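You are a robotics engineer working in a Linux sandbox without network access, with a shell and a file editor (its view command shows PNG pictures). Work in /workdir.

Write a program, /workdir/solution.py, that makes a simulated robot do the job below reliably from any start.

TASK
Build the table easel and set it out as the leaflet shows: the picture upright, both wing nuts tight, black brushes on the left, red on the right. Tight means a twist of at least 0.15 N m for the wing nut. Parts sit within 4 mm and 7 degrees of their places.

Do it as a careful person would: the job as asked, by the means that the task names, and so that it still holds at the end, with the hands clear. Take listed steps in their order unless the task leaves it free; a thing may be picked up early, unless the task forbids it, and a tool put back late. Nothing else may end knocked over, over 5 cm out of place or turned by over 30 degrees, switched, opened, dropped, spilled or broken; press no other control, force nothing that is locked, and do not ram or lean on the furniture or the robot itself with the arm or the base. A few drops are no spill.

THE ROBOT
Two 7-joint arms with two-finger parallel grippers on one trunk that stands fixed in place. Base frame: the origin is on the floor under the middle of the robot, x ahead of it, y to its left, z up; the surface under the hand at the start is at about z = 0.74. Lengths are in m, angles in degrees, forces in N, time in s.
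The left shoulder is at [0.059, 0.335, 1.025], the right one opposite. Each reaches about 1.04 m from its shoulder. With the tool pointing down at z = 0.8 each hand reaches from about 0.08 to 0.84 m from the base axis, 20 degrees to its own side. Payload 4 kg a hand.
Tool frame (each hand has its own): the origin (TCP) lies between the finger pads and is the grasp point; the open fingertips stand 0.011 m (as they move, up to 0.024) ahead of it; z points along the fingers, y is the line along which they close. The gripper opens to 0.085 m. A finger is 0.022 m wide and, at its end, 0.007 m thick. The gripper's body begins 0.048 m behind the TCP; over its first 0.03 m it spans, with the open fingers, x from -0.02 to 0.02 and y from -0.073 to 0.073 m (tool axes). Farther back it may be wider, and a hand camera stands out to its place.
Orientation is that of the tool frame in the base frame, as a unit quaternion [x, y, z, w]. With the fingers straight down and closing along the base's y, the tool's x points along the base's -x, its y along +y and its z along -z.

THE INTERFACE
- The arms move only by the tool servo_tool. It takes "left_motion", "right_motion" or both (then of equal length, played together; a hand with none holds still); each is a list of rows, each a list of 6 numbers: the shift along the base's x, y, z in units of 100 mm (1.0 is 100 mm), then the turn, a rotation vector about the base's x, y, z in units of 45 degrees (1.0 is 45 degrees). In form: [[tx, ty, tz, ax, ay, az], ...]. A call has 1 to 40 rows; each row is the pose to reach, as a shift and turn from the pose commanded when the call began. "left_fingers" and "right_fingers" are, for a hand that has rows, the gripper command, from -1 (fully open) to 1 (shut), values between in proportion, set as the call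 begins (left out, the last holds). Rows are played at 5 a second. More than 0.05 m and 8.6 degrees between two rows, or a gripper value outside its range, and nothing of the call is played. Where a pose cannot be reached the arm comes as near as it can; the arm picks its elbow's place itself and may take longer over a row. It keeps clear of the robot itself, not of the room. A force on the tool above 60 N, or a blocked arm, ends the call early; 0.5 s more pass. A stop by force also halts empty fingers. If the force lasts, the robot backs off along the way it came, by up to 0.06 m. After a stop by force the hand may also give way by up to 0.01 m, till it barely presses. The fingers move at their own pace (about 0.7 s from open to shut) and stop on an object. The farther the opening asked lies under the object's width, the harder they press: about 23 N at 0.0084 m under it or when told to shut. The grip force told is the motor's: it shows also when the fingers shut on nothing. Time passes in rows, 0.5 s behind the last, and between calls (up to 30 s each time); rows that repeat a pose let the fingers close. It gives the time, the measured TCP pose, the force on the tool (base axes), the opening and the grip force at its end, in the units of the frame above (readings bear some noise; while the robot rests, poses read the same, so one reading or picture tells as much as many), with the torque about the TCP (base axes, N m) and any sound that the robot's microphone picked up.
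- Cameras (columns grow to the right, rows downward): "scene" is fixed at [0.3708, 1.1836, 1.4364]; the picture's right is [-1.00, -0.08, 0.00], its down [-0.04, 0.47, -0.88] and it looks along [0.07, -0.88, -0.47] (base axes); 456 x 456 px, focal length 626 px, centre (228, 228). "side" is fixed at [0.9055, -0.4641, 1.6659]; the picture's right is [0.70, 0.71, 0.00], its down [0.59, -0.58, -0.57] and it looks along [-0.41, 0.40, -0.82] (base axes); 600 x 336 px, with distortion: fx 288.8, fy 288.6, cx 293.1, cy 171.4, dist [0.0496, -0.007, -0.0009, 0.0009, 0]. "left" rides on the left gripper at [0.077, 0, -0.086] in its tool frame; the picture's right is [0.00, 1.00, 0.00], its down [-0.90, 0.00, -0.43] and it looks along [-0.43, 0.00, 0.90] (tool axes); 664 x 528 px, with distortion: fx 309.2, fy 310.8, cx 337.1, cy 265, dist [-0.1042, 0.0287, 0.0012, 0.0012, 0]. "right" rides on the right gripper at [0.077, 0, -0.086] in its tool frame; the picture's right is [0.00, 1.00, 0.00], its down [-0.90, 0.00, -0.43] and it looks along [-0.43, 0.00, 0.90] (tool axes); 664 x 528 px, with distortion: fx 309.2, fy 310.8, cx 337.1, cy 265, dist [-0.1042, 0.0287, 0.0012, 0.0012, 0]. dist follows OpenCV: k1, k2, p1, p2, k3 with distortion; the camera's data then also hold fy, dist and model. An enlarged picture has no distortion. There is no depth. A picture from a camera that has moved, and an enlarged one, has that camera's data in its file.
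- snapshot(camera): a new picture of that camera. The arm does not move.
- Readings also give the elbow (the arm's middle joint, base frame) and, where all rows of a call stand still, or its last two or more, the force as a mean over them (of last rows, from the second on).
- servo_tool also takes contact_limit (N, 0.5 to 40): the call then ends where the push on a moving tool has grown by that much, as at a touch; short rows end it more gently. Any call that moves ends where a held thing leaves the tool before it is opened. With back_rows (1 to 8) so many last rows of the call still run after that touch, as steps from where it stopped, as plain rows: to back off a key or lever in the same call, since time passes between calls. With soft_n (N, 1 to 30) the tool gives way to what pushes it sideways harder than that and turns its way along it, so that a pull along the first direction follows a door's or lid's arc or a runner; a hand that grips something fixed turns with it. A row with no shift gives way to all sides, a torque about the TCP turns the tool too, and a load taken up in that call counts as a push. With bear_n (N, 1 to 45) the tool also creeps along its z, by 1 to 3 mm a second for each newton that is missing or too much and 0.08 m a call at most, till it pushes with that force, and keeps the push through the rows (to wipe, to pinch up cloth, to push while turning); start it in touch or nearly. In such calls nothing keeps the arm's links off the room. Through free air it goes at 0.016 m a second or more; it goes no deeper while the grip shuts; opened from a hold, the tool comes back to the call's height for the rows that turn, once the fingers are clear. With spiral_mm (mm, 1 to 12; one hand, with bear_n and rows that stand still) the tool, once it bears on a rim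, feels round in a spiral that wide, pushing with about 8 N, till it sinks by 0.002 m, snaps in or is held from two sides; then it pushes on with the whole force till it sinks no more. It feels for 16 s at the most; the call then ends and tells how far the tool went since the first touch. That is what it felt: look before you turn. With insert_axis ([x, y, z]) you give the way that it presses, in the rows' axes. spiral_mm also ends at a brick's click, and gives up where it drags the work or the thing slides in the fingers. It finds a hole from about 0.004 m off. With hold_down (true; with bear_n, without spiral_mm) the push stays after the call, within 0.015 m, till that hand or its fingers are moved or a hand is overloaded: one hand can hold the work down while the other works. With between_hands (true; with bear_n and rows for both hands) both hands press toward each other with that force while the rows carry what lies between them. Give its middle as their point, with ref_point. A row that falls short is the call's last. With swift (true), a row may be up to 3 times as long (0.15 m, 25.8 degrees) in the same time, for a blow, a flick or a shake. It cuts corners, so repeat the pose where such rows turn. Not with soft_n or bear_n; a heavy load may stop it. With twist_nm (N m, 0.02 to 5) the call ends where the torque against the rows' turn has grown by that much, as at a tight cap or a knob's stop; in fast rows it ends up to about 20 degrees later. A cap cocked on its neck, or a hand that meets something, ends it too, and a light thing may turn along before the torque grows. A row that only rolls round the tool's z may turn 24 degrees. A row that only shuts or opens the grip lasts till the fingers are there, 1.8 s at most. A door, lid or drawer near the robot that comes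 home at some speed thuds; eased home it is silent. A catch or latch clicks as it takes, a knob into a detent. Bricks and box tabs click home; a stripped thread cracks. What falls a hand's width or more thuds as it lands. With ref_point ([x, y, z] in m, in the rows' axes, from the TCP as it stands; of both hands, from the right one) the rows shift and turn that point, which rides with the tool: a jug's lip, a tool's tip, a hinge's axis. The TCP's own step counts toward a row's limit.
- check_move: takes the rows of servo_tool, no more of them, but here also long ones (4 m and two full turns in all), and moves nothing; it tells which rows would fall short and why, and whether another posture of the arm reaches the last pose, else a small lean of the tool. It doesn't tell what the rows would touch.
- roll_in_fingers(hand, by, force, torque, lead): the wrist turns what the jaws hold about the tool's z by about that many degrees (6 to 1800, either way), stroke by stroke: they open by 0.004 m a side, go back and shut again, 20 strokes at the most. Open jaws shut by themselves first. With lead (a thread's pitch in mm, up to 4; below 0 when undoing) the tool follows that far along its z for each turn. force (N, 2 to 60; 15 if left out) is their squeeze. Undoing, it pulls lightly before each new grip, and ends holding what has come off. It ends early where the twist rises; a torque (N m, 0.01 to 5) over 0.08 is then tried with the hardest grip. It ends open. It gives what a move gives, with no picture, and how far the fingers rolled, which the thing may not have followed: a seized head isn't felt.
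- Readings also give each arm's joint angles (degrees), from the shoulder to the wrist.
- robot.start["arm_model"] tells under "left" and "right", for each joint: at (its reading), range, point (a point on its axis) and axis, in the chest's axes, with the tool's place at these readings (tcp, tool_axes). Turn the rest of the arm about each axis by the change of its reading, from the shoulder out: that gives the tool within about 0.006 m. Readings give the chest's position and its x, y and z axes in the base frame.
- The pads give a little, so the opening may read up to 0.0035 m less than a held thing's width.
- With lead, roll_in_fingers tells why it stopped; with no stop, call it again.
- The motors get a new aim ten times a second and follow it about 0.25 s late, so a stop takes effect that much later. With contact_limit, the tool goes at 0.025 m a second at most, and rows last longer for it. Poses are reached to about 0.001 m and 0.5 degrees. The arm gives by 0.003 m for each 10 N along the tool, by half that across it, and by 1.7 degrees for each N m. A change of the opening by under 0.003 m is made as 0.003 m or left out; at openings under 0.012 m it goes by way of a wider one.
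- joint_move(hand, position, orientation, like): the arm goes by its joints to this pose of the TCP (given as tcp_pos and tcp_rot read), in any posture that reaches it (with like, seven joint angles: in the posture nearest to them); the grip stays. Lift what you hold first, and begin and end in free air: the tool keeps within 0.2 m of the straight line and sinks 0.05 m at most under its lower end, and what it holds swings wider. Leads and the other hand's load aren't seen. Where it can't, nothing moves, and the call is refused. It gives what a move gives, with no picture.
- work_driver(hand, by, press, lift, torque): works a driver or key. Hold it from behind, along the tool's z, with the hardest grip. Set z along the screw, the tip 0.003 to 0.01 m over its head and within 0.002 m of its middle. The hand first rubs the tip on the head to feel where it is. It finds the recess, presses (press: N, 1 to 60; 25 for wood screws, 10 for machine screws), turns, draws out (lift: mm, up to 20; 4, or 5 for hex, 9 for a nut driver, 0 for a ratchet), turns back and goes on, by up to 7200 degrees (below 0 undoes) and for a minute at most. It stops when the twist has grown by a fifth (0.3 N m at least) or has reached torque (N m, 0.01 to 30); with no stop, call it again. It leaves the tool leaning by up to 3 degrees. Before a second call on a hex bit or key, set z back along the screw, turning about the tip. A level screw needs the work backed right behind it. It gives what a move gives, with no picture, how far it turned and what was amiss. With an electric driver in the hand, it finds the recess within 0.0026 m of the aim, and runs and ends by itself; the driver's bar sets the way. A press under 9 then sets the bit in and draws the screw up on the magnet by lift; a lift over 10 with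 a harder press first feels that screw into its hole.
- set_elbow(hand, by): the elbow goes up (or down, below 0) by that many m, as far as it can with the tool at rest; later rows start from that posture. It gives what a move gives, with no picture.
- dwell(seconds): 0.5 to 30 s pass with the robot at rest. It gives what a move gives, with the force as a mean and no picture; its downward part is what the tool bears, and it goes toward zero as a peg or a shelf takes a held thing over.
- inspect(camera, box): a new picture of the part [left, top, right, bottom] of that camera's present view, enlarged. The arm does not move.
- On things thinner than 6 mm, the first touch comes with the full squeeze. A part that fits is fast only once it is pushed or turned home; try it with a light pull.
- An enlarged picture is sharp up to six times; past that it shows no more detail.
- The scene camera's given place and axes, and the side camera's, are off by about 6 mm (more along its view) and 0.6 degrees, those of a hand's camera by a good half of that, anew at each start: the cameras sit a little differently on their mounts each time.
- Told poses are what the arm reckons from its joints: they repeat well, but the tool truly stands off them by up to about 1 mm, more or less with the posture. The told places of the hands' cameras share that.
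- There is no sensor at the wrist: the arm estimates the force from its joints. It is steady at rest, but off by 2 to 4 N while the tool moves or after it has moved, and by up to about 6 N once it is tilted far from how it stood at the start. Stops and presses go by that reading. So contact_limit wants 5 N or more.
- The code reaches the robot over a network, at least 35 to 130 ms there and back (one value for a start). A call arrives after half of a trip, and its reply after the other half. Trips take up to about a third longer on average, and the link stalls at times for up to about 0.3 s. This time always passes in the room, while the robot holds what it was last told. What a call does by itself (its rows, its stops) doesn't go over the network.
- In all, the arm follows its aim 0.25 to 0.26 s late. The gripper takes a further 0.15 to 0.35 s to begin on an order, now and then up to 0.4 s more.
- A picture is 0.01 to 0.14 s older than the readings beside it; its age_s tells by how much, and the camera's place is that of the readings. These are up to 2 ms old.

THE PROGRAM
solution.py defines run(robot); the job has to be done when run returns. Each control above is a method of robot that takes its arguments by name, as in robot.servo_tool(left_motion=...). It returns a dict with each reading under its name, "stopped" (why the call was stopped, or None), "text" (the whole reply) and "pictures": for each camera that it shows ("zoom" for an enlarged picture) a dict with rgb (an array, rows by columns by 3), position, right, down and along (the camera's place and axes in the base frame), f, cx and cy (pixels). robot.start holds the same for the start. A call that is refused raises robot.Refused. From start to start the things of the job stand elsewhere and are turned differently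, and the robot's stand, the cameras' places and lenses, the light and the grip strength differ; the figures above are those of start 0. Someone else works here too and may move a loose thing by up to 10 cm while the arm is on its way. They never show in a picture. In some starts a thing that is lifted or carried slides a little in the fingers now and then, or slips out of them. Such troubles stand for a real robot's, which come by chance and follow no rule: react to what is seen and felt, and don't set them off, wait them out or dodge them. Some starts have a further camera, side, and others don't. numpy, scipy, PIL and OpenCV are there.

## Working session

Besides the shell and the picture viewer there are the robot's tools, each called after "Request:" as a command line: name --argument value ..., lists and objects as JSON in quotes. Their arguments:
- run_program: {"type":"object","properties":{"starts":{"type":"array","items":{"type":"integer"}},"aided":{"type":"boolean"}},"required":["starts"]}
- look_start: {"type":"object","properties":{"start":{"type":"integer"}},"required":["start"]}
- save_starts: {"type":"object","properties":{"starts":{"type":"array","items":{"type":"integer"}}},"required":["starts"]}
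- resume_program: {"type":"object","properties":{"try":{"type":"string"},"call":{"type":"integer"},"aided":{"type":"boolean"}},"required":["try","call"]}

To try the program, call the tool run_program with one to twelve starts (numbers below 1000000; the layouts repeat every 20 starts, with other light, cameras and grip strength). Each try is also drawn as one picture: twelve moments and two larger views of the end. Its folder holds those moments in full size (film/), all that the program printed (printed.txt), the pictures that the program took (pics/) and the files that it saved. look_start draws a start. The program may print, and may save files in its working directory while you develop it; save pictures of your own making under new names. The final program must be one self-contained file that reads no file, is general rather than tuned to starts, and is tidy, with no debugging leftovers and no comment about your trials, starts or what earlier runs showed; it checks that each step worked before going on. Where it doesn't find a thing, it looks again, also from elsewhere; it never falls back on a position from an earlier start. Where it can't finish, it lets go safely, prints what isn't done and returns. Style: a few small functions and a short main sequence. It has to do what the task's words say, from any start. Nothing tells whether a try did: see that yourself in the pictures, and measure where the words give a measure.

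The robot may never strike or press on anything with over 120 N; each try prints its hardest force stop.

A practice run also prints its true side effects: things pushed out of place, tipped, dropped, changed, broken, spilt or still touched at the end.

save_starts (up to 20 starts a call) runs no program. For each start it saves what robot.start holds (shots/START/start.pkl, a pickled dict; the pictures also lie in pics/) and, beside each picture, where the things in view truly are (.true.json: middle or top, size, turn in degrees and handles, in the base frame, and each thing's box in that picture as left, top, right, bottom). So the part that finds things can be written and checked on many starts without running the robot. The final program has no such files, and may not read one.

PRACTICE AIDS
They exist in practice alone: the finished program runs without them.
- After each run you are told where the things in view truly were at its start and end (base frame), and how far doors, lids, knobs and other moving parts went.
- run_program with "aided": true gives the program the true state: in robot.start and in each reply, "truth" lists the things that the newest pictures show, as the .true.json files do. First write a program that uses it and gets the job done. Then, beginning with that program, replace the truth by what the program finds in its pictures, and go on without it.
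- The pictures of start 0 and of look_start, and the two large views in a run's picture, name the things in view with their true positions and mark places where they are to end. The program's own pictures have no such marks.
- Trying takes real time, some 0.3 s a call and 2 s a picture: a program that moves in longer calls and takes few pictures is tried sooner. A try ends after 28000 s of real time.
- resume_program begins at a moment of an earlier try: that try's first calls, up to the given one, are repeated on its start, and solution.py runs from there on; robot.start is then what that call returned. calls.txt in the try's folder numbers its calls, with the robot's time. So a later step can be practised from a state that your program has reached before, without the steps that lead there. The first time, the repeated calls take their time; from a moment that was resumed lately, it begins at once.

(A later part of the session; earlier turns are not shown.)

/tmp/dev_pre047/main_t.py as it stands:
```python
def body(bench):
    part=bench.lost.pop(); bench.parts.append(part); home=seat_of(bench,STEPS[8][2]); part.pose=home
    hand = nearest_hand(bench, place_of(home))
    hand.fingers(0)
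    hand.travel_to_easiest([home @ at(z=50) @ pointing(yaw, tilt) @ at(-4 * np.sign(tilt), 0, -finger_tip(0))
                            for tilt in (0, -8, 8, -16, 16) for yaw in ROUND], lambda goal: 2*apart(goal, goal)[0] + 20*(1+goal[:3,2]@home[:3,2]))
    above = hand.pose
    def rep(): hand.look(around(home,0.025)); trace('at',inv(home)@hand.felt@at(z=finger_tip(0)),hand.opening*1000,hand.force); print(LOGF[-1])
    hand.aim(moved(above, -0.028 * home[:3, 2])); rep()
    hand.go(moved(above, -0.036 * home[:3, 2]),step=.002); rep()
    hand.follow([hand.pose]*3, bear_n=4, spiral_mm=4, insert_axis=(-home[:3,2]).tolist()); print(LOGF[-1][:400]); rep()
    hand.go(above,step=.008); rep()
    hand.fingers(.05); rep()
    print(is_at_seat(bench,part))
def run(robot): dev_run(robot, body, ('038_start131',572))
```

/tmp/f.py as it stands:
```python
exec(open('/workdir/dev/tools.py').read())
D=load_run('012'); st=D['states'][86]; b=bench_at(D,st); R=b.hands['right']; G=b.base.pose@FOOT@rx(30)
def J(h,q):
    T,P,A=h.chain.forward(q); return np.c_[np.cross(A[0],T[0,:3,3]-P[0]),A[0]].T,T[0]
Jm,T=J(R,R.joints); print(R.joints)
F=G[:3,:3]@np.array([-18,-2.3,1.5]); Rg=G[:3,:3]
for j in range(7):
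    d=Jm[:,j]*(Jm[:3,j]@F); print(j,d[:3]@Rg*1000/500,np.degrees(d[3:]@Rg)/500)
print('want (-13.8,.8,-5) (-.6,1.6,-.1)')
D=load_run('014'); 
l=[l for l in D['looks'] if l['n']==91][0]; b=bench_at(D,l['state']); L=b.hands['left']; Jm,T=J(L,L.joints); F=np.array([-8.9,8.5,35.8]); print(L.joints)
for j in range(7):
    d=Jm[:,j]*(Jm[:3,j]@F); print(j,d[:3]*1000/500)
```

```bash
cd /workdir; grep -v greening runs/053_start144/log.txt | cut -c1-150 | sed -n 8,70p
```

```text
[364 610s] === checkpoint trouble
[367 614s]   group picture 1 inf <1.5 -3.3 -0.1|0.0 0.0 -0.3> 0.519
[370 617s] tray <-0.1 0.3 0.0|0.0 0.0 -0.0> 0.655
[378 629s]   rectangle <704.0 444.0 740.0|0.0 0.0 78.0> 0.403
[378 629s]   rectangle <638.0 420.0 740.0|0.0 0.0 90.0> 0.262
[378 629s]   rectangle <710.0 422.0 740.0|0.0 0.0 90.0> 0.261
[378 629s]   rectangle <526.0 422.0 740.0|0.0 0.0 90.0> 0.241
[378 629s]   rectangle <638.0 336.0 740.0|0.0 0.0 90.0> 0.237
[383 641s] recognise picture <712.4 375.2 734.4|-63.2 65.5 72.7> [0.4 0.3] [1. 1.] -13.1
[383 641s] recognise picture <712.7 375.0 733.8|-63.6 64.4 72.3> [0.4 0.3] [1. 1.] -12.5
[383 641s] recognise picture <713.4 374.7 734.0|-65.5 67.3 71.3> [0.35 0.29] [1. 1.] -13.2
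[383 641s] recognise picture <721.1 375.2 736.9|-65.2 71.6 71.5> [0.35 0.37] [1. 1.] -13.9
[393 662s] recognise picture <634.8 374.3 737.1|-73.8 -74.0 -66.8> [0.31 0.45] [1. 1.] -20.9
[393 662s] recognise picture <645.1 374.1 735.5|-73.0 -72.5 -67.2> [0.26 0.48] [1. 1.] -19.2
[393 662s] recognise picture <638.4 374.2 735.4|-73.2 -72.2 -66.8> [0.26 0.46] [1. 1.] -19.9
[393 662s] recognise picture <637.4 374.2 736.9|-73.6 -73.5 -66.9> [0.28 0.44] [1. 1.] -19.9
[398 675s] recognise picture <702.4 429.9 740.6|16.6 -16.9 88.5> [0.44 0.3 ] [1. 1.] -1.68
[398 675s] recognise picture <698.8 379.6 738.0|-27.7 -27.5 -87.2> [0.45 0.4 ] [1. 1.] -5.59
[398 675s] recognise picture <711.8 385.5 737.0|-65.2 65.7 71.3> [0.4  0.27] [1. 1.] -8.96
[398 675s] recognise picture <711.5 385.8 736.9|-63.7 64.0 72.2> [0.38 0.27] [1. 1.] -9.16
[403 685s] recognise picture <529.7 479.1 733.4|69.0 -69.4 69.1> [0.38 0.49] [1. 1.] -12.6
[403 685s] recognise picture <529.6 479.3 733.6|68.7 -69.4 69.4> [0.38 0.49] [1. 1.] -12.8
[403 685s] recognise picture <529.7 479.1 733.3|69.0 -69.4 68.9> [0.39 0.49] [1. 1.] -12.8
[403 685s] recognise picture <513.3 411.2 739.8|-0.7 -1.7 90.2> [0.33 0.4 ] [1. 1.] -2.23
[410 697s] recognise picture <623.5 270.0 735.4|-67.9 -69.9 -71.3> [0.34 0.34] [1. 1.] -13
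[410 697s] recognise picture <660.6 374.5 737.3|67.5 -68.0 70.0> [0.33 0.3 ] [1. 1.] -8.78
[410 697s] recognise picture <614.5 269.7 744.0|-72.2 -73.1 -68.3> [0.35 0.32] [1. 1.] -11.3
[410 697s] recognise picture <614.5 273.6 758.7|-72.5 -63.1 -63.2> [0.38 0.26] [1. 1.] -3.45
[418 710s]   rectangle <530.0 198.0 740.0|0.0 0.0 0.0> 0.765
[418 710s]   rectangle <686.0 420.0 740.0|0.0 0.0 90.0> 0.235
[418 710s]   rectangle <688.0 336.0 740.0|0.0 0.0 90.0> 0.225
[418 710s]   rectangle <772.0 420.0 740.0|0.0 0.0 90.0> 0.202
[418 710s]   rectangle <752.0 336.0 740.0|0.0 0.0 90.0> 0.182
[428 729s] recognise picture <535.4 193.9 766.8|-0.2 -0.0 -2.3> [0.98 0.98] [1. 1.] 1.14
[428 729s] recognise picture <535.3 193.9 766.9|-0.2 -0.0 -2.3> [0.98 0.98] [1. 1.] 1.15
[428 729s] recognise picture <542.7 193.3 767.8|-0.4 -4.1 -2.3> [0.75 0.98] [1. 1.] 1.49
[428 729s] recognise picture <542.6 193.3 767.9|-0.5 -4.1 -2.3> [0.75 0.98] [1. 1.] 1.55
[428 729s] plan picture 1.17 12 left <0.0 4.4 111.3|119.3 -119.3 15.7> <-0.1 0.0 0.9|0.0 -9.0 0.0>
[431 741s]   group picture 1 inf <0.2 0.3 -0.1|0.0 0.0 0.0> 0.963
[433 745s]   creep 0.413 None [0.5 1.5 0.7]
[434 747s] gripped 12 12 [0.4 1.4 1.1]
[436 749s] held picture <0.2 -0.0 0.3|-0.1 0.3 0.2> 1
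[440 756s] DROPPED [  5. -80.  40.]
[440 756s] TROUBLE picture the picture is not where it was
[440 756s] === checkpoint trouble
[448 762s]   rectangle <666.0 450.0 740.0|0.0 0.0 66.0> 0.241
[448 762s]   rectangle <496.0 138.0 740.0|0.0 0.0 0.0> 0.309
[448 762s]   rectangle <524.0 426.0 740.0|0.0 0.0 90.0> 0.24
[448 762s]   rectangle <632.0 426.0 740.0|0.0 0.0 90.0> 0.21
[448 762s]   rectangle <614.0 338.0 740.0|0.0 0.0 84.0> 0.195
[453 775s] recognise picture <682.4 450.8 751.8|-1.6 -3.7 71.2> [0.19 0.1 ] [1. 1.] 7.44
[453 775s] recognise picture <680.6 451.3 742.0|-0.6 -2.1 71.0> [0.15 0.11] [1. 1.] -0.24
[453 775s] recognise picture <695.4 445.5 733.6|12.8 6.2 71.4> [0.16 0.26] [1. 1.] -23.4
[453 775s] recognise picture <697.2 477.2 734.8|12.8 -19.4 70.4> [0.15 0.15] [1. 1.] -8.54
[465 799s] recognise picture <548.1 135.9 772.0|-1.6 -88.1 -1.3> [0.97 1.  ] [1. 1.] 0.362
[465 799s] recognise picture <548.1 135.9 772.0|-1.6 -88.1 -1.3> [0.97 1.  ] [1. 1.] 0.382
[465 799s] recognise picture <548.1 135.9 772.1|-1.6 -88.2 -1.3> [0.97 1.  ] [1. 1.] 0.307
[465 799s] recognise picture <548.1 135.9 771.9|-1.6 -88.0 -1.3> [0.97 1.  ] [1. 1.] 0.465
[465 799s] plan picture inf 0
[465 799s] plan picture inf 0
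[465 799s] plan picture inf 0
[465 799s] plan picture inf 0
[465 799s] plan picture inf 0
```

```bash
cd /workdir; md5sum /tmp/solution_051.py solution.py; cp /tmp/solution_051.py solution.py; md5sum solution.py; python3 dev/lint.py solution.py; wc -l solution.py; ls dev; ls | tail -20
```

```text
45271778e007e6f45d5496dcd2588e2b  /tmp/solution_051.py
70362a7f32ae260bfb61504f54fb3d04  solution.py
45271778e007e6f45d5496dcd2588e2b  solution.py
unused top ['run']
unused methods []
unused attrs set()
unused in plan_rest {'hand'}
unused in plan_release {'grip'}
longest [(25, 'recognise'), (26, 'plan'), (26, 'refine'), (27, 'see_easel'), (28, 'put_in'), (32, 'grasp')] wide []
2780 solution.py
a_geometry.py
b_view.py
build.sh
c_kin.py
crop.py
d_parts.py
devtail.py
dim_base.py
dim_left.py
dim_right.py
droptest.py
e_hand.py
f_survey.py
fake.py
final.sh
g_grips.py
grip.pkl
h_seeing.py
i_handling.py
j_nuts.py
k_job.py
kin.py
lib0.py
lint.py
log.sh
m1.py
main.py
main_full.py
main_t.py
mont.py
mounts0.pkl
offsim.py
offstate.py
pics.py
plantest.py
seg.sh
show.py
sub.py
sum.sh
tools.py
x1.py
x2.py
x3.py
__pycache__
dev
pics
runs
shots
solution.py
start0
```

```bash
cd /workdir; for f in a_geometry b_view c_kin d_parts e_hand f_survey g_grips h_seeing i_handling j_nuts k_job; do diff -u /tmp/dev_051/$f.py dev/$f.py; done | cut -c1-170
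```

```text
--- /tmp/dev_051/d_parts.py	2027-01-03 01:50:17.660014634 +0000
+++ dev/d_parts.py	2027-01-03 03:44:14.907973192 +0000
@@ -157,6 +157,9 @@
     'pot': [at(), at(-21, 0, 22) @ ry(90)],
     'brush': [at(0, 84, 5) @ rx(90)],
 }
+# And the ways in which it may lean on something.
+PROPPED = {'picture': [at(z=height) @ ry(side * lean) @ at(z=-52.5)
+                       for lean, height in ((22, 51), (45, 41), (68, 25)) for side in (1, -1)]}
 ON_STUD = ('washer', 'nut')
 LOOSE = ('pot', 'nut')                                  # the parts that come unpacked, two of each
 CHANCE = {'nut': 0.12, 'peg': 0.12, 'washer': 0.12}     # the support that any jumble of edges may add to a small part
--- /tmp/dev_051/f_survey.py	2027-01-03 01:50:17.659997534 +0000
+++ dev/f_survey.py	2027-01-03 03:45:07.380885873 +0000
@@ -135,17 +135,18 @@
     return np.exp(-0.5 * ((-np.diff(np.log(colours)) - CHROMAS[kind]) ** 2).sum(axis=1) / 0.13 ** 2)
 
 
-def leads(bench, kind, points, near, count):
+def leads(bench, kind, points, near, count, standing=False):
     """Places where points of the part's colour make a patch of about its size, with nothing tall on it."""
     def tally(weights):
         cells = [np.append(values, values[-1] + CELL) - CELL / 2 for values in (CELLS[:, 0, 0], CELLS[0, :, 1])]
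         return np.histogram2d(points[:, 0], points[:, 1], cells, weights=weights)[0]
-    low, gaps = points[:, 2] < TABLE + 0.075, bench.distances(points)
-    weights = low * np.clip(gaps / 0.012 - 0.25, 0, 1) ** 2 * (0.06 + chroma_match(kind, points[:, 3:]))
-    votes = np.minimum(cv2.GaussianBlur(tally(weights), (0, 0), 1.5), 1)
+    width, length = FOOTPRINTS[kind]
+    width, bottom, top = (12, 0.06, 0.18) if standing else (width, -0.02, 0.075)
+    low, gaps = points[:, 2] < TABLE + top, bench.distances(points)
+    weights = low * (points[:, 2] > TABLE + bottom) * np.clip(gaps / 0.012 - 0.25, 0, 1) ** 2
+    votes = np.minimum(cv2.GaussianBlur(tally(weights * (0.06 + chroma_match(kind, points[:, 3:]))), (0, 0), 1.5), 1)
     tall = cv2.blur(tally(~low * (gaps > 0.015) * 1.0), (35, 35))
     votes /= 1 + 3 * tall + (np.linalg.norm((CELLS - near)[..., :2], axis=2) / 0.5) ** 2
-    width, length = FOOTPRINTS[kind]
     return rectangles(votes, np.array([width + 8, length + 8]) * MM, 0.02, range(0, 180, 6 if length > 100 else 45), count)
 
 
@@ -158,31 +159,55 @@
     return frame @ shift(z=middles.max()) @ rx(np.degrees(np.arctan(slopes.flat[middles.argmax()])))
 
 
+def beds(bench, lead, width, length):
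+    """The lead, bedded in each of the distinct ways in which a long thing may lie about there."""
+    found = []
+    for step in [at(x, y) for x in (0, -8, 8) for y in (0, -22, 22)] + [at(-width / 3), at(width / 3)]:
+        frame = bedded(bench, lead @ step, length) @ inv(step)
+        found += [frame] * all(not is_near(frame, other) for other in found)
+    return found
+
+
+def greening(view, pose):
+    """How well a picture at the pose suits the view: its face is greener at the foot than at the top, its back is plain."""
+    sight = unit(carry(inv(pose @ at(z=52)), place_of(view.pose)))
+    strips = np.array([[(6 * np.sign(sight[0]), y, z) for y in range(-55, 56, 10)] for z in (17, 85)]) * MM
+    colours = view.sample(view.tone, view.project(carry(pose, strips)))
+    foot, top = np.median(colours[..., 1] - colours[..., 2], axis=1)
+    trace('  greening', sight[0], foot - top)
+    return abs(sight[0]) * (foot - top if sight[0] < 0 else 0.2 - abs(foot - top))
+
+
+def right_way_round(pose, views):
+    """Of the four poses that give the picture the same outline, the one that its paint shows, or else the least turned."""
+    twins = [pose @ at(z=52.5) @ flip @ at(z=-52.5) for flip in (np.eye(4), rx(180), ry(180), rz(180))]
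+    return max(twins, key=lambda twin: np.mean([greening(view, twin) for view in views]) + 0.01 * np.trace(twin))
+
+
 def recognise(bench, kind, lead, views):
     """The pose in which the part, lying in any way about the lead, suits the views best, and their support."""
-    shape, screens, length = SHAPES[kind], bench.screens(), FOOTPRINTS[kind][1]
+    shape, screens, length, rests = SHAPES[kind], bench.screens(), FOOTPRINTS[kind][1], RESTS[kind] + PROPPED.get(kind, [])
     if length > 100:
-        frames = [bedded(bench, lead, length) @ rz(yaw) for yaw in (0, 180)]
-        if kind == 'picture':       # its outline does not tell its face from its back, but a fall does not spin it round
-            frames = [max(frames, key=lambda frame: frame[1, 1])]
+        frames = [bed @ rz(yaw) for bed in beds(bench, lead, *FOOTPRINTS[kind]) for yaw in (0, 180)[kind == 'picture':]]
         changes, blur = grid((14, 2), (34, 2), None, None, None, (8, 2)), 2.0
-        rocks = grid((6, 2), None, (8, 2), None, (24, 4))
+        rocks = np.concatenate([grid((6, 2), None, (8, 2), None, (24, 4)), grid((4, 2), (12, 3), (12, 3), (16, 2))])
     else:
         floors = np.unique(np.round(bench.floor(around(lead, 0.012)), 3))
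         frames = [moved(lead, (floor - TABLE) * Z) @ rz(yaw) for floor in floors for yaw in range(0, 360, 15)]
         changes, blur = grid((13.5, 1.5), (13.5, 1.5)), 1.3
         rocks = grid((3, 1.5), (3, 1.5), (4, 2), (20, 10), (20, 10))
     guesses = [(*search(views[:1], shape, frame @ rest, inv(rest) @ changes @ rest, blur, screens), index)
-               for index, rest in enumerate(RESTS[kind]) for frame in frames]
-    guesses = [guess for index in range(len(RESTS[kind]))
-               for guess in sorted(guesses, key=lambda guess: -guess[1] * (guess[2] == index))[:3]]
+               for index, rest in enumerate(rests) for frame in frames]
+    guesses = [guess for index in range(len(rests))
+               for guess in sorted(guesses, key=lambda guess: -guess[1] * (guess[2] == index))[:min(3, len(frames))]]
     spread = np.repeat((3, min(10, 400 / length)), 3)
     fits = [(*refine(views, shape, pose, spread, (4, 3, 2, 1.5, 1, 0.7), screens), index) for pose, _, index in guesses]
     fits = sorted(fits, key=lambda fit: 0.01 * fit[2] - fit[1])[:3]
     fits += [(*refine(views, shape, guess, spread, (2, 1, 0.7), screens), index) for pose, _, index in fits
-             for guess, _ in candidates(views, shape, pose, inv(RESTS[kind][index]) @ rocks @ RESTS[kind][index], 1.2, screens)]
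-    fits = sorted(fits, key=lambda fit: 0.01 * fit[2] - fit[1])[:4]
-    return max(((pose, credit(bench, kind, pose, views) - 0.02 * bool(index)) for pose, _, index in fits), key=lambda fit: fit[1])
+             for guess, _ in candidates(views, shape, pose, inv(rests[index]) @ rocks @ rests[index], 1.2, screens)]
+    fits = [(right_way_round(pose, views) if kind == 'picture' else pose, index)
+            for pose, _, index in sorted(fits, key=lambda fit: 0.01 * fit[2] - fit[1])[:4]]
+    return max(((pose, credit(bench, kind, pose, views) - 0.02 * bool(index)) for pose, index in fits), key=lambda fit: fit[1])
 
 
 def credit(bench, kind, pose, views):
@@ -230,7 +255,8 @@
                 hand = nearest_hand(bench, place)
                 hand.go_and_look(place, 0.4)
                 points = points_of([hand.scan()])
-            for lead in leads(bench, kind, points, near, 4):
+            standing = leads(bench, kind, points, near, 1, standing=True) if kind == 'picture' else []
+            for lead in standing + leads(bench, kind, points, near, 4):
                 if best[1] < PLAIN and sum(apart(lead, other)[0] < 0.015 for other in tried) < 2:
                     tried.append(lead)
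                     best = max(best, examine(bench, kind, lead), key=lambda fit: fit[1])
--- /tmp/dev_051/g_grips.py	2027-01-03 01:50:17.659973914 +0000
+++ dev/g_grips.py	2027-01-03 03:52:03.058115879 +0000
@@ -9,7 +9,7 @@
 class Grip:
     """The tool's pose in a part's frame. The pads lie about the frame's origin and reach under mm below it."""
 
-    def __init__(self, frame, tilt, width, under, cost=0.0, play=14, grounded=False, blind=False):
+    def __init__(self, frame, tilt, width, under, cost=0.0, play=14, grounded=False, blind=False, cock=0):
         sine, cosine = np.sin(np.radians(max(abs(tilt), 0.01))), np.cos(np.radians(tilt))
         behind = under * sine / cosine
         ahead = min(under * cosine / sine, 22 / cosine - behind)
@@ -19,6 +19,8 @@
         self.width, self.open, self.cost = width * MM, (width + play) * MM, cost
         self.grounded = grounded        # whether the fingertips go down to the floor
         self.blind = blind              # whether the part will turn as the fingers shut
+        self.onto = frame @ rx(cock) @ inv(frame) @ self.pose       # the pose as they shut, cocked by that many degrees
+        self.rise = 0.14 * np.sin(np.radians(abs(cock)))            # how far they rise till the part lies square in them
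 
 
 class Goal:
@@ -80,8 +82,7 @@
     'picture': Handling([Grip(at(z=95) @ rz(yaw) @ at(ahead), tilt, 12, 10, abs(tilt) / 60 + abs(ahead) / 60, 12)
                          for yaw in (-90, 90) for tilt, ahead in ((0, 10), (0, 22), (0, -22), (-15, 0), (-15, 22),
                                                                   (15, 0), (15, -22), (-28, 0), (28, 0))],
-                        [((0, y, z), X, 12) for y, z in ((0, 93), (0, 12), (-62, 60), (62, 60))],
-                        45, (0, 0, -12), [at(-6) @ ry(-lean) @ at(6) for lean in (1, 5, 9)], front=1.3),
+                        [], 45, (0, 0, -12), [at(-6) @ ry(-lean) @ at(6) for lean in (1, 5, 9)], front=1.3),
     'clamp bar': Handling(slat_grips(48, 7, (5.5, 11), 70), slat_pinches(48, 14), 35, (0, 0, -27), hover=41, front=1),
     'head rail': Handling(slat_grips(24, 5, (3.5, 9), 62), slat_pinches(24, 10), 30, (0, 0, -21), front=0.5),
     'washer': Handling([Grip(at(z=1) @ rz(yaw), tilt, 18, 3.5, abs(tilt + 25) / 40, 10)
@@ -102,12 +103,17 @@
                       [((0, 0, z), X, 10.4) for z in (55, 75, 95, 120)], 65, (0, 0, -35), SPINS),
 }
 
+# A picture that has fallen is taken by its faces at its top or a side; where it lies low, with the fingers cocked.
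+EDGES = [at(0, y, 96) for y in (0, -40, 40)] + [at(0, 65 * side, z) @ rx(-90 * side) for side in (-1, 1) for z in (85, 52, 20)]
+EDGE_GRIPS = [Grip(edge @ rz(yaw), tilt, 12, 9, 2.5 + (tilt / 45) ** 2 + abs(cock) / 15, 12 + abs(cock) / 3, cock=cock)
+              for edge in EDGES for yaw in (-90, 90) for tilt in (0, -25, 25, -45, 45) for cock in (0, -14, 14, -26, 26, -38, 38)]
+
 
 def pinches_of(part):
     """Where the part may be pinched as it lies: middle, axis, width in mm and cost. A nut may be grabbed any way."""
     pinches = [(carry(part.pose, np.array(point) * MM), part.pose[:3, :3] @ axis, width, 0)
                for point, axis, width in HANDLING[part.kind].pinches]
-    pinches = [pinch for pinch in pinches if abs(pinch[1][2]) < 0.5 or part.kind == 'picture']
+    pinches = [pinch for pinch in pinches if abs(pinch[1][2]) < 0.5]
     if part.kind != 'nut':
         return pinches
     pinches = [(middle - abs(axis[2]) * width * MM / 2 * Z, unit(axis * (1, 1, 0)), width, 0)
@@ -123,6 +129,9 @@
 
 def pinch_grips(bench, part):
     """Grips from above for the part's pinches, as deep as the floor allows. A washer is best taken with the pads' corners."""
+    if part.kind == 'picture':
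+        lying = abs(part.pose[2, 0]) > 0.7
+        return [grip for grip in EDGE_GRIPS if (part.pose @ grip.onto)[2, 2] < -0.1 and (lying or not grip.rise)]
     grips = []
     for middle, axis, width, cost in pinches_of(part):
         frame = shift(*middle)
@@ -149,8 +158,8 @@
 
 def taking(part, grip):
     """The tool's poses before a part, on it, and with the part lifted."""
-    taken = part.pose @ grip.pose
-    return [taken @ shift(z=-READY), taken, moved(taken, HANDLING[part.kind].lift * Z)]
+    taken = part.pose @ grip.onto
+    return [taken @ shift(z=-READY), taken, moved(taken, (grip.rise + HANDLING[part.kind].lift) * Z)]
 
 
 def placing(goal, grip):
@@ -213,7 +222,7 @@
     lying = np.concatenate([corners_of(other.boxes[:1]) for other in bench.parts if other.kind in (*PACKED, 'base')])
     low, high = lying.min(axis=0) + 0.04, lying.max(axis=0) + (0.1, -0.04, 0)
     width, length = np.array(FOOTPRINTS[part.kind]) * MM / 2 + 0.008
-    width += 0.012 * (length > 0.04)
+    width = 0.024 if part.kind == 'picture' else width + 0.012 * (length > 0.04)
     patch = np.array([(x, y, 0) for x in np.linspace(-width, width, 5)
                       for y in np.linspace(-length, length, 5 + int(length / 0.004))])
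     frames = [shift(x, y, TABLE) @ rz(yaw) for x in np.arange(low[0], high[0], 0.015) for y in np.arange(low[1], high[1], 0.015)
@@ -251,7 +260,7 @@
             lowest = [corners_of(boxes)[:, 2].min() for boxes in (
                 pose @ part.shape.boxes, pose @ grip.pose @ gripper_boxes(round(grip.open, 3))[TIPS])]
             rise = max(lean / 25 * MM - lowest[0], 0.002 - lowest[1]) if lean else max(0, 0.0005 - lowest[1])
-            if tilt - lean < 68 and rise + lowest[0] < 0.013 and (rank == now or not grip.blind):
+            if tilt - lean < (92 if part.kind == 'picture' else 68) and rise + lowest[0] < 0.013 and (rank == now or not grip.blind):
                 cost = rank + 4 * (rank >= same) + (tilt - lean) / 60 + (rise + lowest[0]) * 100
                 found += [Goal(spot @ rz(yaw) @ shift(z=rise) @ pose, cost=cost + more, turned=spot @ rz(yaw) @ rest)
                           for spot, more in spots for yaw in yaws]
--- /tmp/dev_051/i_handling.py	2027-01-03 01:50:17.676400338 +0000
+++ dev/i_handling.py	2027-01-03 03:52:03.057741879 +0000
@@ -31,7 +31,7 @@
     if see_lying(hand.bench, part, view) < enough:
         part.failed[-1] = np.eye(4)
         raise Lost(part)
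-    part.lay, taken = part.pose, part.pose @ grip.pose
+    part.lay, taken = part.pose, part.pose @ grip.onto
     hand.aim(taken @ shift(z=-0.03))
     if hand.creep(taken @ at(z=-3 * grip.grounded), taken[:3, 2], 0.005, 8) > 2.5 * MM:
         trace('met something')
@@ -45,6 +45,8 @@
     trace('gripped', hand.opening * 1000, grip.width * 1000, hand.force)
     off = inv(hand.felt) @ taken
     hold = shift(*place_of(off) * (1, 0, 1)) @ ry(turn_of(off)[1]) @ inv(grip.pose)
+    if grip.rise:
+        hand.go(moved(hand.pose, grip.rise * Z), step=0.004)
     if hand.has_rolled(part, grip.width) and not grip.blind:
         hand.catch(part, moved(hold, 9 * MM * hand.felt[2, :3]), grip.width)
     if not (2 * MM if grip.blind else grip.width - 3.5 * MM) < hand.opening < grip.width + 2.5 * MM:
--- /tmp/dev_051/k_job.py	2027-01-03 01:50:17.676263578 +0000
+++ dev/k_job.py	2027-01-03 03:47:33.742225108 +0000
@@ -80,7 +80,7 @@
     """Sets a part down elsewhere: if it is wanted for a seat, in a handier way for that."""
     _, hand, grip, goal = plan_rest(bench, part, seat if seat is None else seat_of(bench, seat), holder)
     if not (hand or holder):
-        if part.kind == 'picture':
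+        if part.kind == 'picture' and not 0.02 < part.middle[2] - TABLE < 0.05:
             raise Missing('the picture lies where no hand can take it')
         return push(bench, part)
     if not hand:
```

```bash
cd /workdir; cat dev/f_survey.py; cat dev/main_t.py
```

```text
# ----------------------------------------------------------------------------------------------
# Finding things
# ----------------------------------------------------------------------------------------------
SURE = 0.64         # the least support with which a part counts as seen
PLAIN = 0.75        # and with which there is no need to look further
CELL = 0.002
CELLS = np.stack(np.meshgrid(np.arange(0.1, 1.05, CELL), np.arange(-0.8, 0.8, CELL), [0.0], indexing='ij'), -1)[:, :, 0]


def top_view(view, height):
    """The view's colours at the cells of a level plane, the table's grey as 1, and which cells it shows."""
    points = CELLS + height * Z
    pixels = view.project(points)
    colours = view.sample(view.rgb, pixels).astype(np.float32) + 4
    shown = view.inside(pixels) & ~hidden_cells(view, height, view.screens)
    return colours / view.grey, shown


def hidden_cells(view, height, boxes):
    """The cells of a level plane that the boxes hide from the view."""
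    eye, mask = place_of(view.pose), np.zeros(CELLS.shape[:2], np.uint8)
    for corners in corners_of(boxes).reshape(-1, 8, 3):
        if height < corners[:, 2].max() and corners[:, 2].min() < eye[2]:
            cast = eye + (corners - eye) * (eye[2] - height) / np.clip(eye[2] - corners[:, 2:], 0.005, eye[2] - height)
            cv2.fillConvexPoly(mask, cv2.convexHull(np.round((cast - CELLS[0, 0])[:, 1::-1] / CELL).astype(np.int32)), 1)
    return mask > 0


def is_wood(colours):
    return colours[..., 0] > 1.28 * colours[..., 2]


def is_felt(colours):
    return (colours[..., 1] > 1.05 * colours[..., 0]) & (colours[..., 1] > 0.95 * colours[..., 2]) & (colours[..., 0] < 0.6)


def vote(views, height, test):
    """For each cell, the share of the views that show it which find the test true."""
    tops = [top_view(view, height) for view in views]
    return sum(shown & test(colours) for colours, shown in tops) / np.maximum(1, sum(shown for _, shown in tops))


def rectangles(votes, size, band, yaws, count):
    """Where rectangles lie that have the votes in a band inside their outline and none outside, the best first."""
    offsets = np.stack(np.meshgrid(*[np.arange(-110, 111) * CELL] * 2, [0.0], indexing='ij'), -1)[:, :, 0]
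    scores = []
    for yaw in yaws:
        over = (np.abs(carry(rz(-yaw), offsets))[..., :2] - np.array(size) / 2).max(axis=2)
        inner, border = (over < 0) & (over > -band), (over >= 0) & (over < 0.014)
        kernel = inner / inner.sum() - border / border.sum()
        scores.append(cv2.filter2D(np.float32(votes), -1, kernel, borderType=cv2.BORDER_CONSTANT))
    best, turns, found = np.max(scores, axis=0), np.argmax(scores, axis=0), []
    while len(found) < count and best.max() > 0.02:
        cell = np.unravel_index(best.argmax(), best.shape)
        found.append(shift(*CELLS[cell] + TABLE * Z) @ rz(yaws[turns[cell]]))
        trace('  rectangle', found[-1], best.max())
        best[np.linalg.norm(CELLS - CELLS[cell], axis=2) < max(0.025, 0.4 * max(size))] = 0
    return found


def locate(views, shape, guess, reach, turning, screens=NO_BOXES):
    """A shape that lies flat within reach mm and turning degrees of the guess: its pose and the views' support."""
    step = max(1.0, reach / 8)
    changes = grid((reach, step), (reach, step), None, None, None, (turning, step * 0.6))
    pose, _ = search(views, shape, guess, changes, step, screens)
    return refine(views, shape, pose, (step * 2, step * 2, 0.3, 0.05, 0.05, step), (step + 1, 2, 1, 0.7), screens)


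def find_base(bench, views):
    """The base is the wooden rectangle that has its edges."""
    guesses = rectangles(vote(views, 0.76, is_wood), (0.2, 0.3), 0.1, range(-40, 41, 2), 3)
    changes = grid((21, 3), (21, 3), None, None, None, (4, 2))
    fits = [search([view], SHAPES['base'], guess, changes, 3) for guess in guesses for view in views]
    if not fits:
        raise Trouble('the base was not found')
    trace('bases', np.array([fit[1] for fit in fits]))
    bench.parts.append(Part('base', max(fits, key=lambda fit: fit[1])[0]))


def calibrate(hand):
    """Finds how the hand's camera sits on its mount, from its fingers and from views of the base all round."""
    base, views, places = hand.bench.base, [], []
    first, way = hand.yaw, np.sign(hand.joints[6])
    for yaw, distance, leans in ((140, 0.32, (10, 25, -5)), (80, 0.26, (30, 15, 0)), (20, 0.3, (15, 30, 0))):
        views.append(hand.go_and_look(carry(base.pose, (0, 0, 0.03)), distance, first + way * (yaw + np.array([0, 25])), leans))
        pose, _ = search(views[-1:], base.shape, base.pose, grid((22, 2), (22, 2), (8, 8), None, None, (3, 1.5)), 2)
        places.append(place_of(refine(views[-1:], base.shape, pose, (4, 4, 8, 0.3, 0.3, 2), (4, 3, 2, 1))[0]))
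    terms = np.concatenate([np.c_[np.eye(3)[:, :2], -view.pose[:3, :3]] for view in views])
    solution = np.linalg.lstsq(terms, np.concatenate(places - base.pose[2, 3] * Z), rcond=None)[0]
    hand.mount[:3] += solution[2:] / MM
    guess = shift(*solution[:2], base.pose[2, 3]) @ rz(yaw_of(pose))
    base.pose, support = refine(views, base.shape, guess, (3, 3, 0.3, 0.02, 0.02, 2), (3, 2, 1.5, 1, 0.7),
                                fingers=pad_shape(hand.opening))
    trace('calibrate', hand.side, hand.mount, base.pose, support)
    if support < 0.5:
        raise Trouble('the base does not look as it should')
    return views


def fit_tray(view, shape, guess, changes, blur):
    """The pose of a tray with its parts that has made one of the changes from the guess, and the view's support."""
    guesses = candidates([view], shape, guess, changes, blur, count=5)
    return max((locate([view], shape, pose, 6, 2) for pose, _ in guesses), key=lambda fit: fit[1])


def find_tray(bench, hand, kind, middle, views):
    """The tray on that hand's side of the base, and the parts packed in it."""
    beside = (CELLS[..., 1] - bench.base.pose[1, 3]) * SIDES[hand.side] > 0.2
    full = Shape().include(SHAPES[kind], np.eye(4))
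    for name, place in PACKED[kind]:
        full.include(SHAPES[name], place)
    for guess in rectangles(vote(views, 0.748, is_felt) * beside, (0.26, 0.22), 0.02, range(-40, 41, 2), 2):
        view = hand.go_and_look(place_of(guess), 0.42)
        pose, support = fit_tray(view, full, guess @ at(-middle), grid((78, 3), (15, 3), None, None, None, (4, 2)), 2.5)
        trace(kind, pose, support)
        if support > 0.5:
            bench.parts += [Part(kind, pose)] + [Part(name, pose @ place) for name, place in PACKED[kind]]
            return view
    raise Trouble(f'the {kind} was not found')


def points_of(scans):
    """The points that the scans show on and above the table."""
    points = np.concatenate([stereo(top, views[0], *others) for views in scans for others in (views[1:], views[:0:-1])
                             for top in range(-2 * BAND, 2 * BAND, BAND)])
    return points[((points[:, :3] > (0.14, -0.8, TABLE - 0.012)) & (points[:, :3] < (1.05, 0.8, 1.05))).all(axis=1)]


def chroma_match(kind, colours):
    """From 0 to 1, how well each colour suits the kind of part."""
    if kind not in CHROMAS:
        return np.ones(len(colours))
    return np.exp(-0.5 * ((-np.diff(np.log(colours)) - CHROMAS[kind]) ** 2).sum(axis=1) / 0.13 ** 2)


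def leads(bench, kind, points, near, count, standing=False):
    """Places where points of the part's colour make a patch of about its size, with nothing tall on it."""
    def tally(weights):
        cells = [np.append(values, values[-1] + CELL) - CELL / 2 for values in (CELLS[:, 0, 0], CELLS[0, :, 1])]
        return np.histogram2d(points[:, 0], points[:, 1], cells, weights=weights)[0]
    width, length = FOOTPRINTS[kind]
    width, bottom, top = (12, 0.06, 0.18) if standing else (width, -0.02, 0.075)
    low, gaps = points[:, 2] < TABLE + top, bench.distances(points)
    weights = low * (points[:, 2] > TABLE + bottom) * np.clip(gaps / 0.012 - 0.25, 0, 1) ** 2
    votes = np.minimum(cv2.GaussianBlur(tally(weights * (0.06 + chroma_match(kind, points[:, 3:]))), (0, 0), 1.5), 1)
    tall = cv2.blur(tally(~low * (gaps > 0.015) * 1.0), (35, 35))
    votes /= 1 + 3 * tall + (np.linalg.norm((CELLS - near)[..., :2], axis=2) / 0.5) ** 2
    return rectangles(votes, np.array([width + 8, length + 8]) * MM, 0.02, range(0, 180, 6 if length > 100 else 45), count)


def bedded(bench, frame, length):
    """The frame raised and sloped so that a thing of that length along its y lies on whatever is there."""
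    steps = np.linspace(-0.5, 0.5, 30) * length * MM
    heights = bench.floor(carry(frame, np.outer(steps, Y))) - frame[2, 3]
    slopes = (heights[15:, None] - heights[:15]) / (steps[15:, None] - steps[:15])
    middles = heights[:15] - slopes * steps[:15]
    return frame @ shift(z=middles.max()) @ rx(np.degrees(np.arctan(slopes.flat[middles.argmax()])))


def beds(bench, lead, width, length):
    """The lead, bedded in each of the distinct ways in which a long thing may lie about there."""
    found = []
    for step in [at(x, y) for x in (0, -8, 8) for y in (0, -22, 22)] + [at(-width / 3), at(width / 3)]:
        frame = bedded(bench, lead @ step, length) @ inv(step)
        found += [frame] * all(not is_near(frame, other) for other in found)
    return found


def greening(view, pose):
    """How well a picture at the pose suits the view: its face is greener at the foot than at the top, its back is plain."""
    sight = unit(carry(inv(pose @ at(z=52)), place_of(view.pose)))
    strips = np.array([[(6 * np.sign(sight[0]), y, z) for y in range(-55, 56, 10)] for z in (17, 85)]) * MM
    colours = view.sample(view.tone, view.project(carry(pose, strips)))
    foot, top = np.median(colours[..., 1] - colours[..., 2], axis=1)
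    trace('  greening', sight[0], foot - top)
    return abs(sight[0]) * (foot - top if sight[0] < 0 else 0.2 - abs(foot - top))


def right_way_round(pose, views):
    """Of the four poses that give the picture the same outline, the one that its paint shows, or else the least turned."""
    twins = [pose @ at(z=52.5) @ flip @ at(z=-52.5) for flip in (np.eye(4), rx(180), ry(180), rz(180))]
    return max(twins, key=lambda twin: np.mean([greening(view, twin) for view in views]) + 0.01 * np.trace(twin))


def recognise(bench, kind, lead, views):
    """The pose in which the part, lying in any way about the lead, suits the views best, and their support."""
    shape, screens, length, rests = SHAPES[kind], bench.screens(), FOOTPRINTS[kind][1], RESTS[kind] + PROPPED.get(kind, [])
    if length > 100:
        frames = [bed @ rz(yaw) for bed in beds(bench, lead, *FOOTPRINTS[kind]) for yaw in (0, 180)[kind == 'picture':]]
        changes, blur = grid((14, 2), (34, 2), None, None, None, (8, 2)), 2.0
        rocks = np.concatenate([grid((6, 2), None, (8, 2), None, (24, 4)), grid((4, 2), (12, 3), (12, 3), (16, 2))])
    else:
        floors = np.unique(np.round(bench.floor(around(lead, 0.012)), 3))
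        frames = [moved(lead, (floor - TABLE) * Z) @ rz(yaw) for floor in floors for yaw in range(0, 360, 15)]
        changes, blur = grid((13.5, 1.5), (13.5, 1.5)), 1.3
        rocks = grid((3, 1.5), (3, 1.5), (4, 2), (20, 10), (20, 10))
    guesses = [(*search(views[:1], shape, frame @ rest, inv(rest) @ changes @ rest, blur, screens), index)
               for index, rest in enumerate(rests) for frame in frames]
    guesses = [guess for index in range(len(rests))
               for guess in sorted(guesses, key=lambda guess: -guess[1] * (guess[2] == index))[:min(3, len(frames))]]
    spread = np.repeat((3, min(10, 400 / length)), 3)
    fits = [(*refine(views, shape, pose, spread, (4, 3, 2, 1.5, 1, 0.7), screens), index) for pose, _, index in guesses]
    fits = sorted(fits, key=lambda fit: 0.01 * fit[2] - fit[1])[:3]
    fits += [(*refine(views, shape, guess, spread, (2, 1, 0.7), screens), index) for pose, _, index in fits
             for guess, _ in candidates(views, shape, pose, inv(rests[index]) @ rocks @ rests[index], 1.2, screens)]
    fits = [(right_way_round(pose, views) if kind == 'picture' else pose, index)
            for pose, _, index in sorted(fits, key=lambda fit: 0.01 * fit[2] - fit[1])[:4]]
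    return max(((pose, credit(bench, kind, pose, views) - 0.02 * bool(index)) for pose, index in fits), key=lambda fit: fit[1])


def credit(bench, kind, pose, views):
    """The support for a part at the pose, each view by itself, less where it has the wrong colour or has misled before."""
    shape, screens, supports, colours = SHAPES[kind], bench.screens(), [], []
    for view in views:
        pixels = view.project(carry(pose, view.contour(shape, pose, screens)[0]))
        if len(pixels) > 24:
            inner = view.sample(view.rgb, 0.85 * pixels + 0.15 * pixels.mean(axis=0))
            colours.append(chroma_match(kind, (inner + 4.0) / view.grey).mean())
            supports.append(refine([view], shape, pose, np.repeat((1, 100 / FOOTPRINTS[kind][1]), 3), (1.5, 1, 0.7), screens)[1])
    trace('recognise', kind, pose, np.array(supports), np.array(colours), clearance(pose @ shape.boxes, np.concatenate([screens, bench.table])) * 1000)
    if not supports or clearance(pose @ shape.boxes, np.concatenate([screens, bench.table])) < -4 * MM:
        return 0.0
    misled = sum(other == kind and np.linalg.norm(place - place_of(pose)) < 0.02 for other, place in bench.finds)
    return np.mean(supports) - CHANCE.get(kind, 0) - 0.1 * (max(colours) < HUES.get(kind, 0.08)) - 0.03 * min(misled, 3)


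def nearest_hand(bench, place):
    """The hand on that side, made ready for a look: the other one parked, and its fingers opened where they have room."""
    hand = bench.hands['left' if place[1] > 0 else 'right']
    hand.other.park()
    if clearance(hand.pose @ gripper_boxes(FULL_OPENING), bench.things()) < 0:
        hand.park()
    hand.fingers(FULL_OPENING)
    return hand


def examine(bench, kind, lead):
    """Looks closely at a lead from two sides. Gives the pose that suits the part best there, and its support."""
    hand, radius = nearest_hand(bench, place_of(lead)), FOOTPRINTS[kind][1] * MM / 2 + 0.02
    views = [hand.go_and_look(place_of(lead), 0.27 + radius / 2, points=around(lead, radius))]
    views.append(hand.go_and_look(place_of(lead), 0.27 + radius / 2, points=around(lead, radius), unlike=views[0]))
    return recognise(bench, kind, lead, views)


def find(bench, kind, near, points=None, scans=13):
    """Finds a part that the bench does not know of: among the points, else in new scans ever farther from near."""
    places = [np.array([x, y, TABLE]) for x in (0.35, 0.55, 0.75) for y in (-0.5, -0.2, 0.1, 0.4)]
    places = [near] + sorted(places, key=lambda place: np.linalg.norm(place - near))
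    tried, best = [], (None, SURE)
    for place in [None] * (points is not None) + places[:scans]:
        with contextlib.suppress(Trouble):
            if place is not None:
                hand = nearest_hand(bench, place)
                hand.go_and_look(place, 0.4)
                points = points_of([hand.scan()])
            standing = leads(bench, kind, points, near, 1, standing=True) if kind == 'picture' else []
            for lead in standing + leads(bench, kind, points, near, 4):
                if best[1] < PLAIN and sum(apart(lead, other)[0] < 0.015 for other in tried) < 2:
                    tried.append(lead)
                    best = max(best, examine(bench, kind, lead), key=lambda fit: fit[1])
        if best[0] is not None:
            bench.finds.append((kind, place_of(best[0])))
            return best[0]
    raise Missing(f'the {kind} was not found')


def survey(bench, aside):
    """Finds all the parts, and whatever else stands about, with the hands that far out to the sides."""
    scans, bench.parts = [], []
    for side, hand in bench.hands.items():
        hand.other.park()
        hand.mount[:] = 0
        for ahead, tilt in ((0.35, 0), (0.57, 12)):
            hand.travel_to_easiest([shift(ahead, aside * SIDES[side], 1.15) @ pointing(yaw, tilt) for yaw in (0, -15, 15)])
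            scans.append(hand.scan())
    bench.note(points_of(scans))
    views = [views[0] for views in scans]
    find_base(bench, views)
    for side, kind, middle in (('left', 'wood tray', -35), ('right', 'small tray', -23)):
        bench.hands[side].other.park()
        views += calibrate(bench.hands[side])
        views.append(find_tray(bench, bench.hands[side], kind, middle, views))
        check_packed(bench, kind, views[-1])
    bench.note(points_of(scans))
    for kind in sorted(2 * LOOSE, reverse=True):
        with contextlib.suppress(Missing):
            bench.add(Part(kind, find(bench, kind, place_of(bench.all('small tray')[0].pose), bench.strays, scans=0)))


def find_kit(bench):
    """Surveys the table, and again from other places if that fails."""
    for aside in (0.24, 0.14, 0.34):
        try:
            return survey(bench, aside)
        except Trouble as trouble:
            trace('SURVEY', trouble)
            failure = trouble
    raise failure


def check_packed(bench, kind, view):
    """Keeps those of a tray's parts that the view shows in their places."""
    for part in bench.parts[-len(PACKED[kind]):]:
        support = refine([view], part.shape, part.pose, (2, 2, 0.4, 0.4, 0.4, 1.5), screens=bench.screens(part))[1]
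        trace('packed', part.kind, support)
        if part.kind == 'brush':
            handle = carry(part.pose, np.outer(np.arange(50, 105, 5) * MM, Z))
            colour = np.median(view.sample(view.rgb, view.project(handle)), axis=0)
            part.colour = 'red' if colour[0] > 1.4 * colour[1] + 10 else 'black'
            trace(part.colour, colour)
        if support < 0.3:
            bench.parts.remove(part)
CASES={621.8:('043_start142',381,[(-8,-60,25),(10,-15,15)]), 642.0:('043_start143',366,[(14,-10,5),(-10,-30,10)]), 588.8:('043_start144',350,[(-14,-15,10),(5,-80,40)]),
       584.5:('043_start145',352,[(0,-90,50),(16,10,20)]), 630.2:('043_start146',385,[(20,-30,30),(-20,0,20)]), 551.2:('043_start147',342,[(-25,-40,40),(0,-40,0)]),
       658.6:('043_start148',422,[(8,20,40),(0,-60,80)]), 599.3:('043_start149',368,[(-6,-20,70),(12,-50,0)])}
def body(bench):
    global put_in, PATIENCE
    real=put_in; drops=list(CASE[2]); slot=bench.all('picture')[0].pose; PATIENCE=16
    def dropping(hand,seat,turned):
        if not drops: return real(hand,seat,turned)
        d=np.array(drops.pop(0))*MM; part=hand.load
        hand.travel(moved(slot,.047*Z)@inv(hand.hold)); end=moved(hand.pose,d)
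        hand.go(moved(hand.pose,d*.5),step=.02); part.pose=end@hand.hold; hand.load=None
        hand.follow([moved(hand.pose,d*k) for k in (.17,.33,.5,.5)],**{hand.side+'_fingers':.3}); hand.read(hand.robot.dwell(seconds=1.5)); hand.pose=hand.felt
        trace('DROPPED',d*1000); raise Lost(part)
    put_in=dropping
    try:
        do_step(bench,*STEPS[5]); print('picture done')
    except Trouble as trouble:
        print('Stopped:', trouble); trace('STOPPED', trouble)
    for l in LOGF:
        if re.search(r'\] (DROPPED|plan|TROUBLE|gripped|held|SLID|=== checkpoint (set|done)|dragged)',l): print(l[:130])
def run(robot):
    global CASE
    CASE=CASES[min(CASES,key=lambda t:abs(t-robot.start['time']))]
    dev_run(robot, body, CASE[:2])
```

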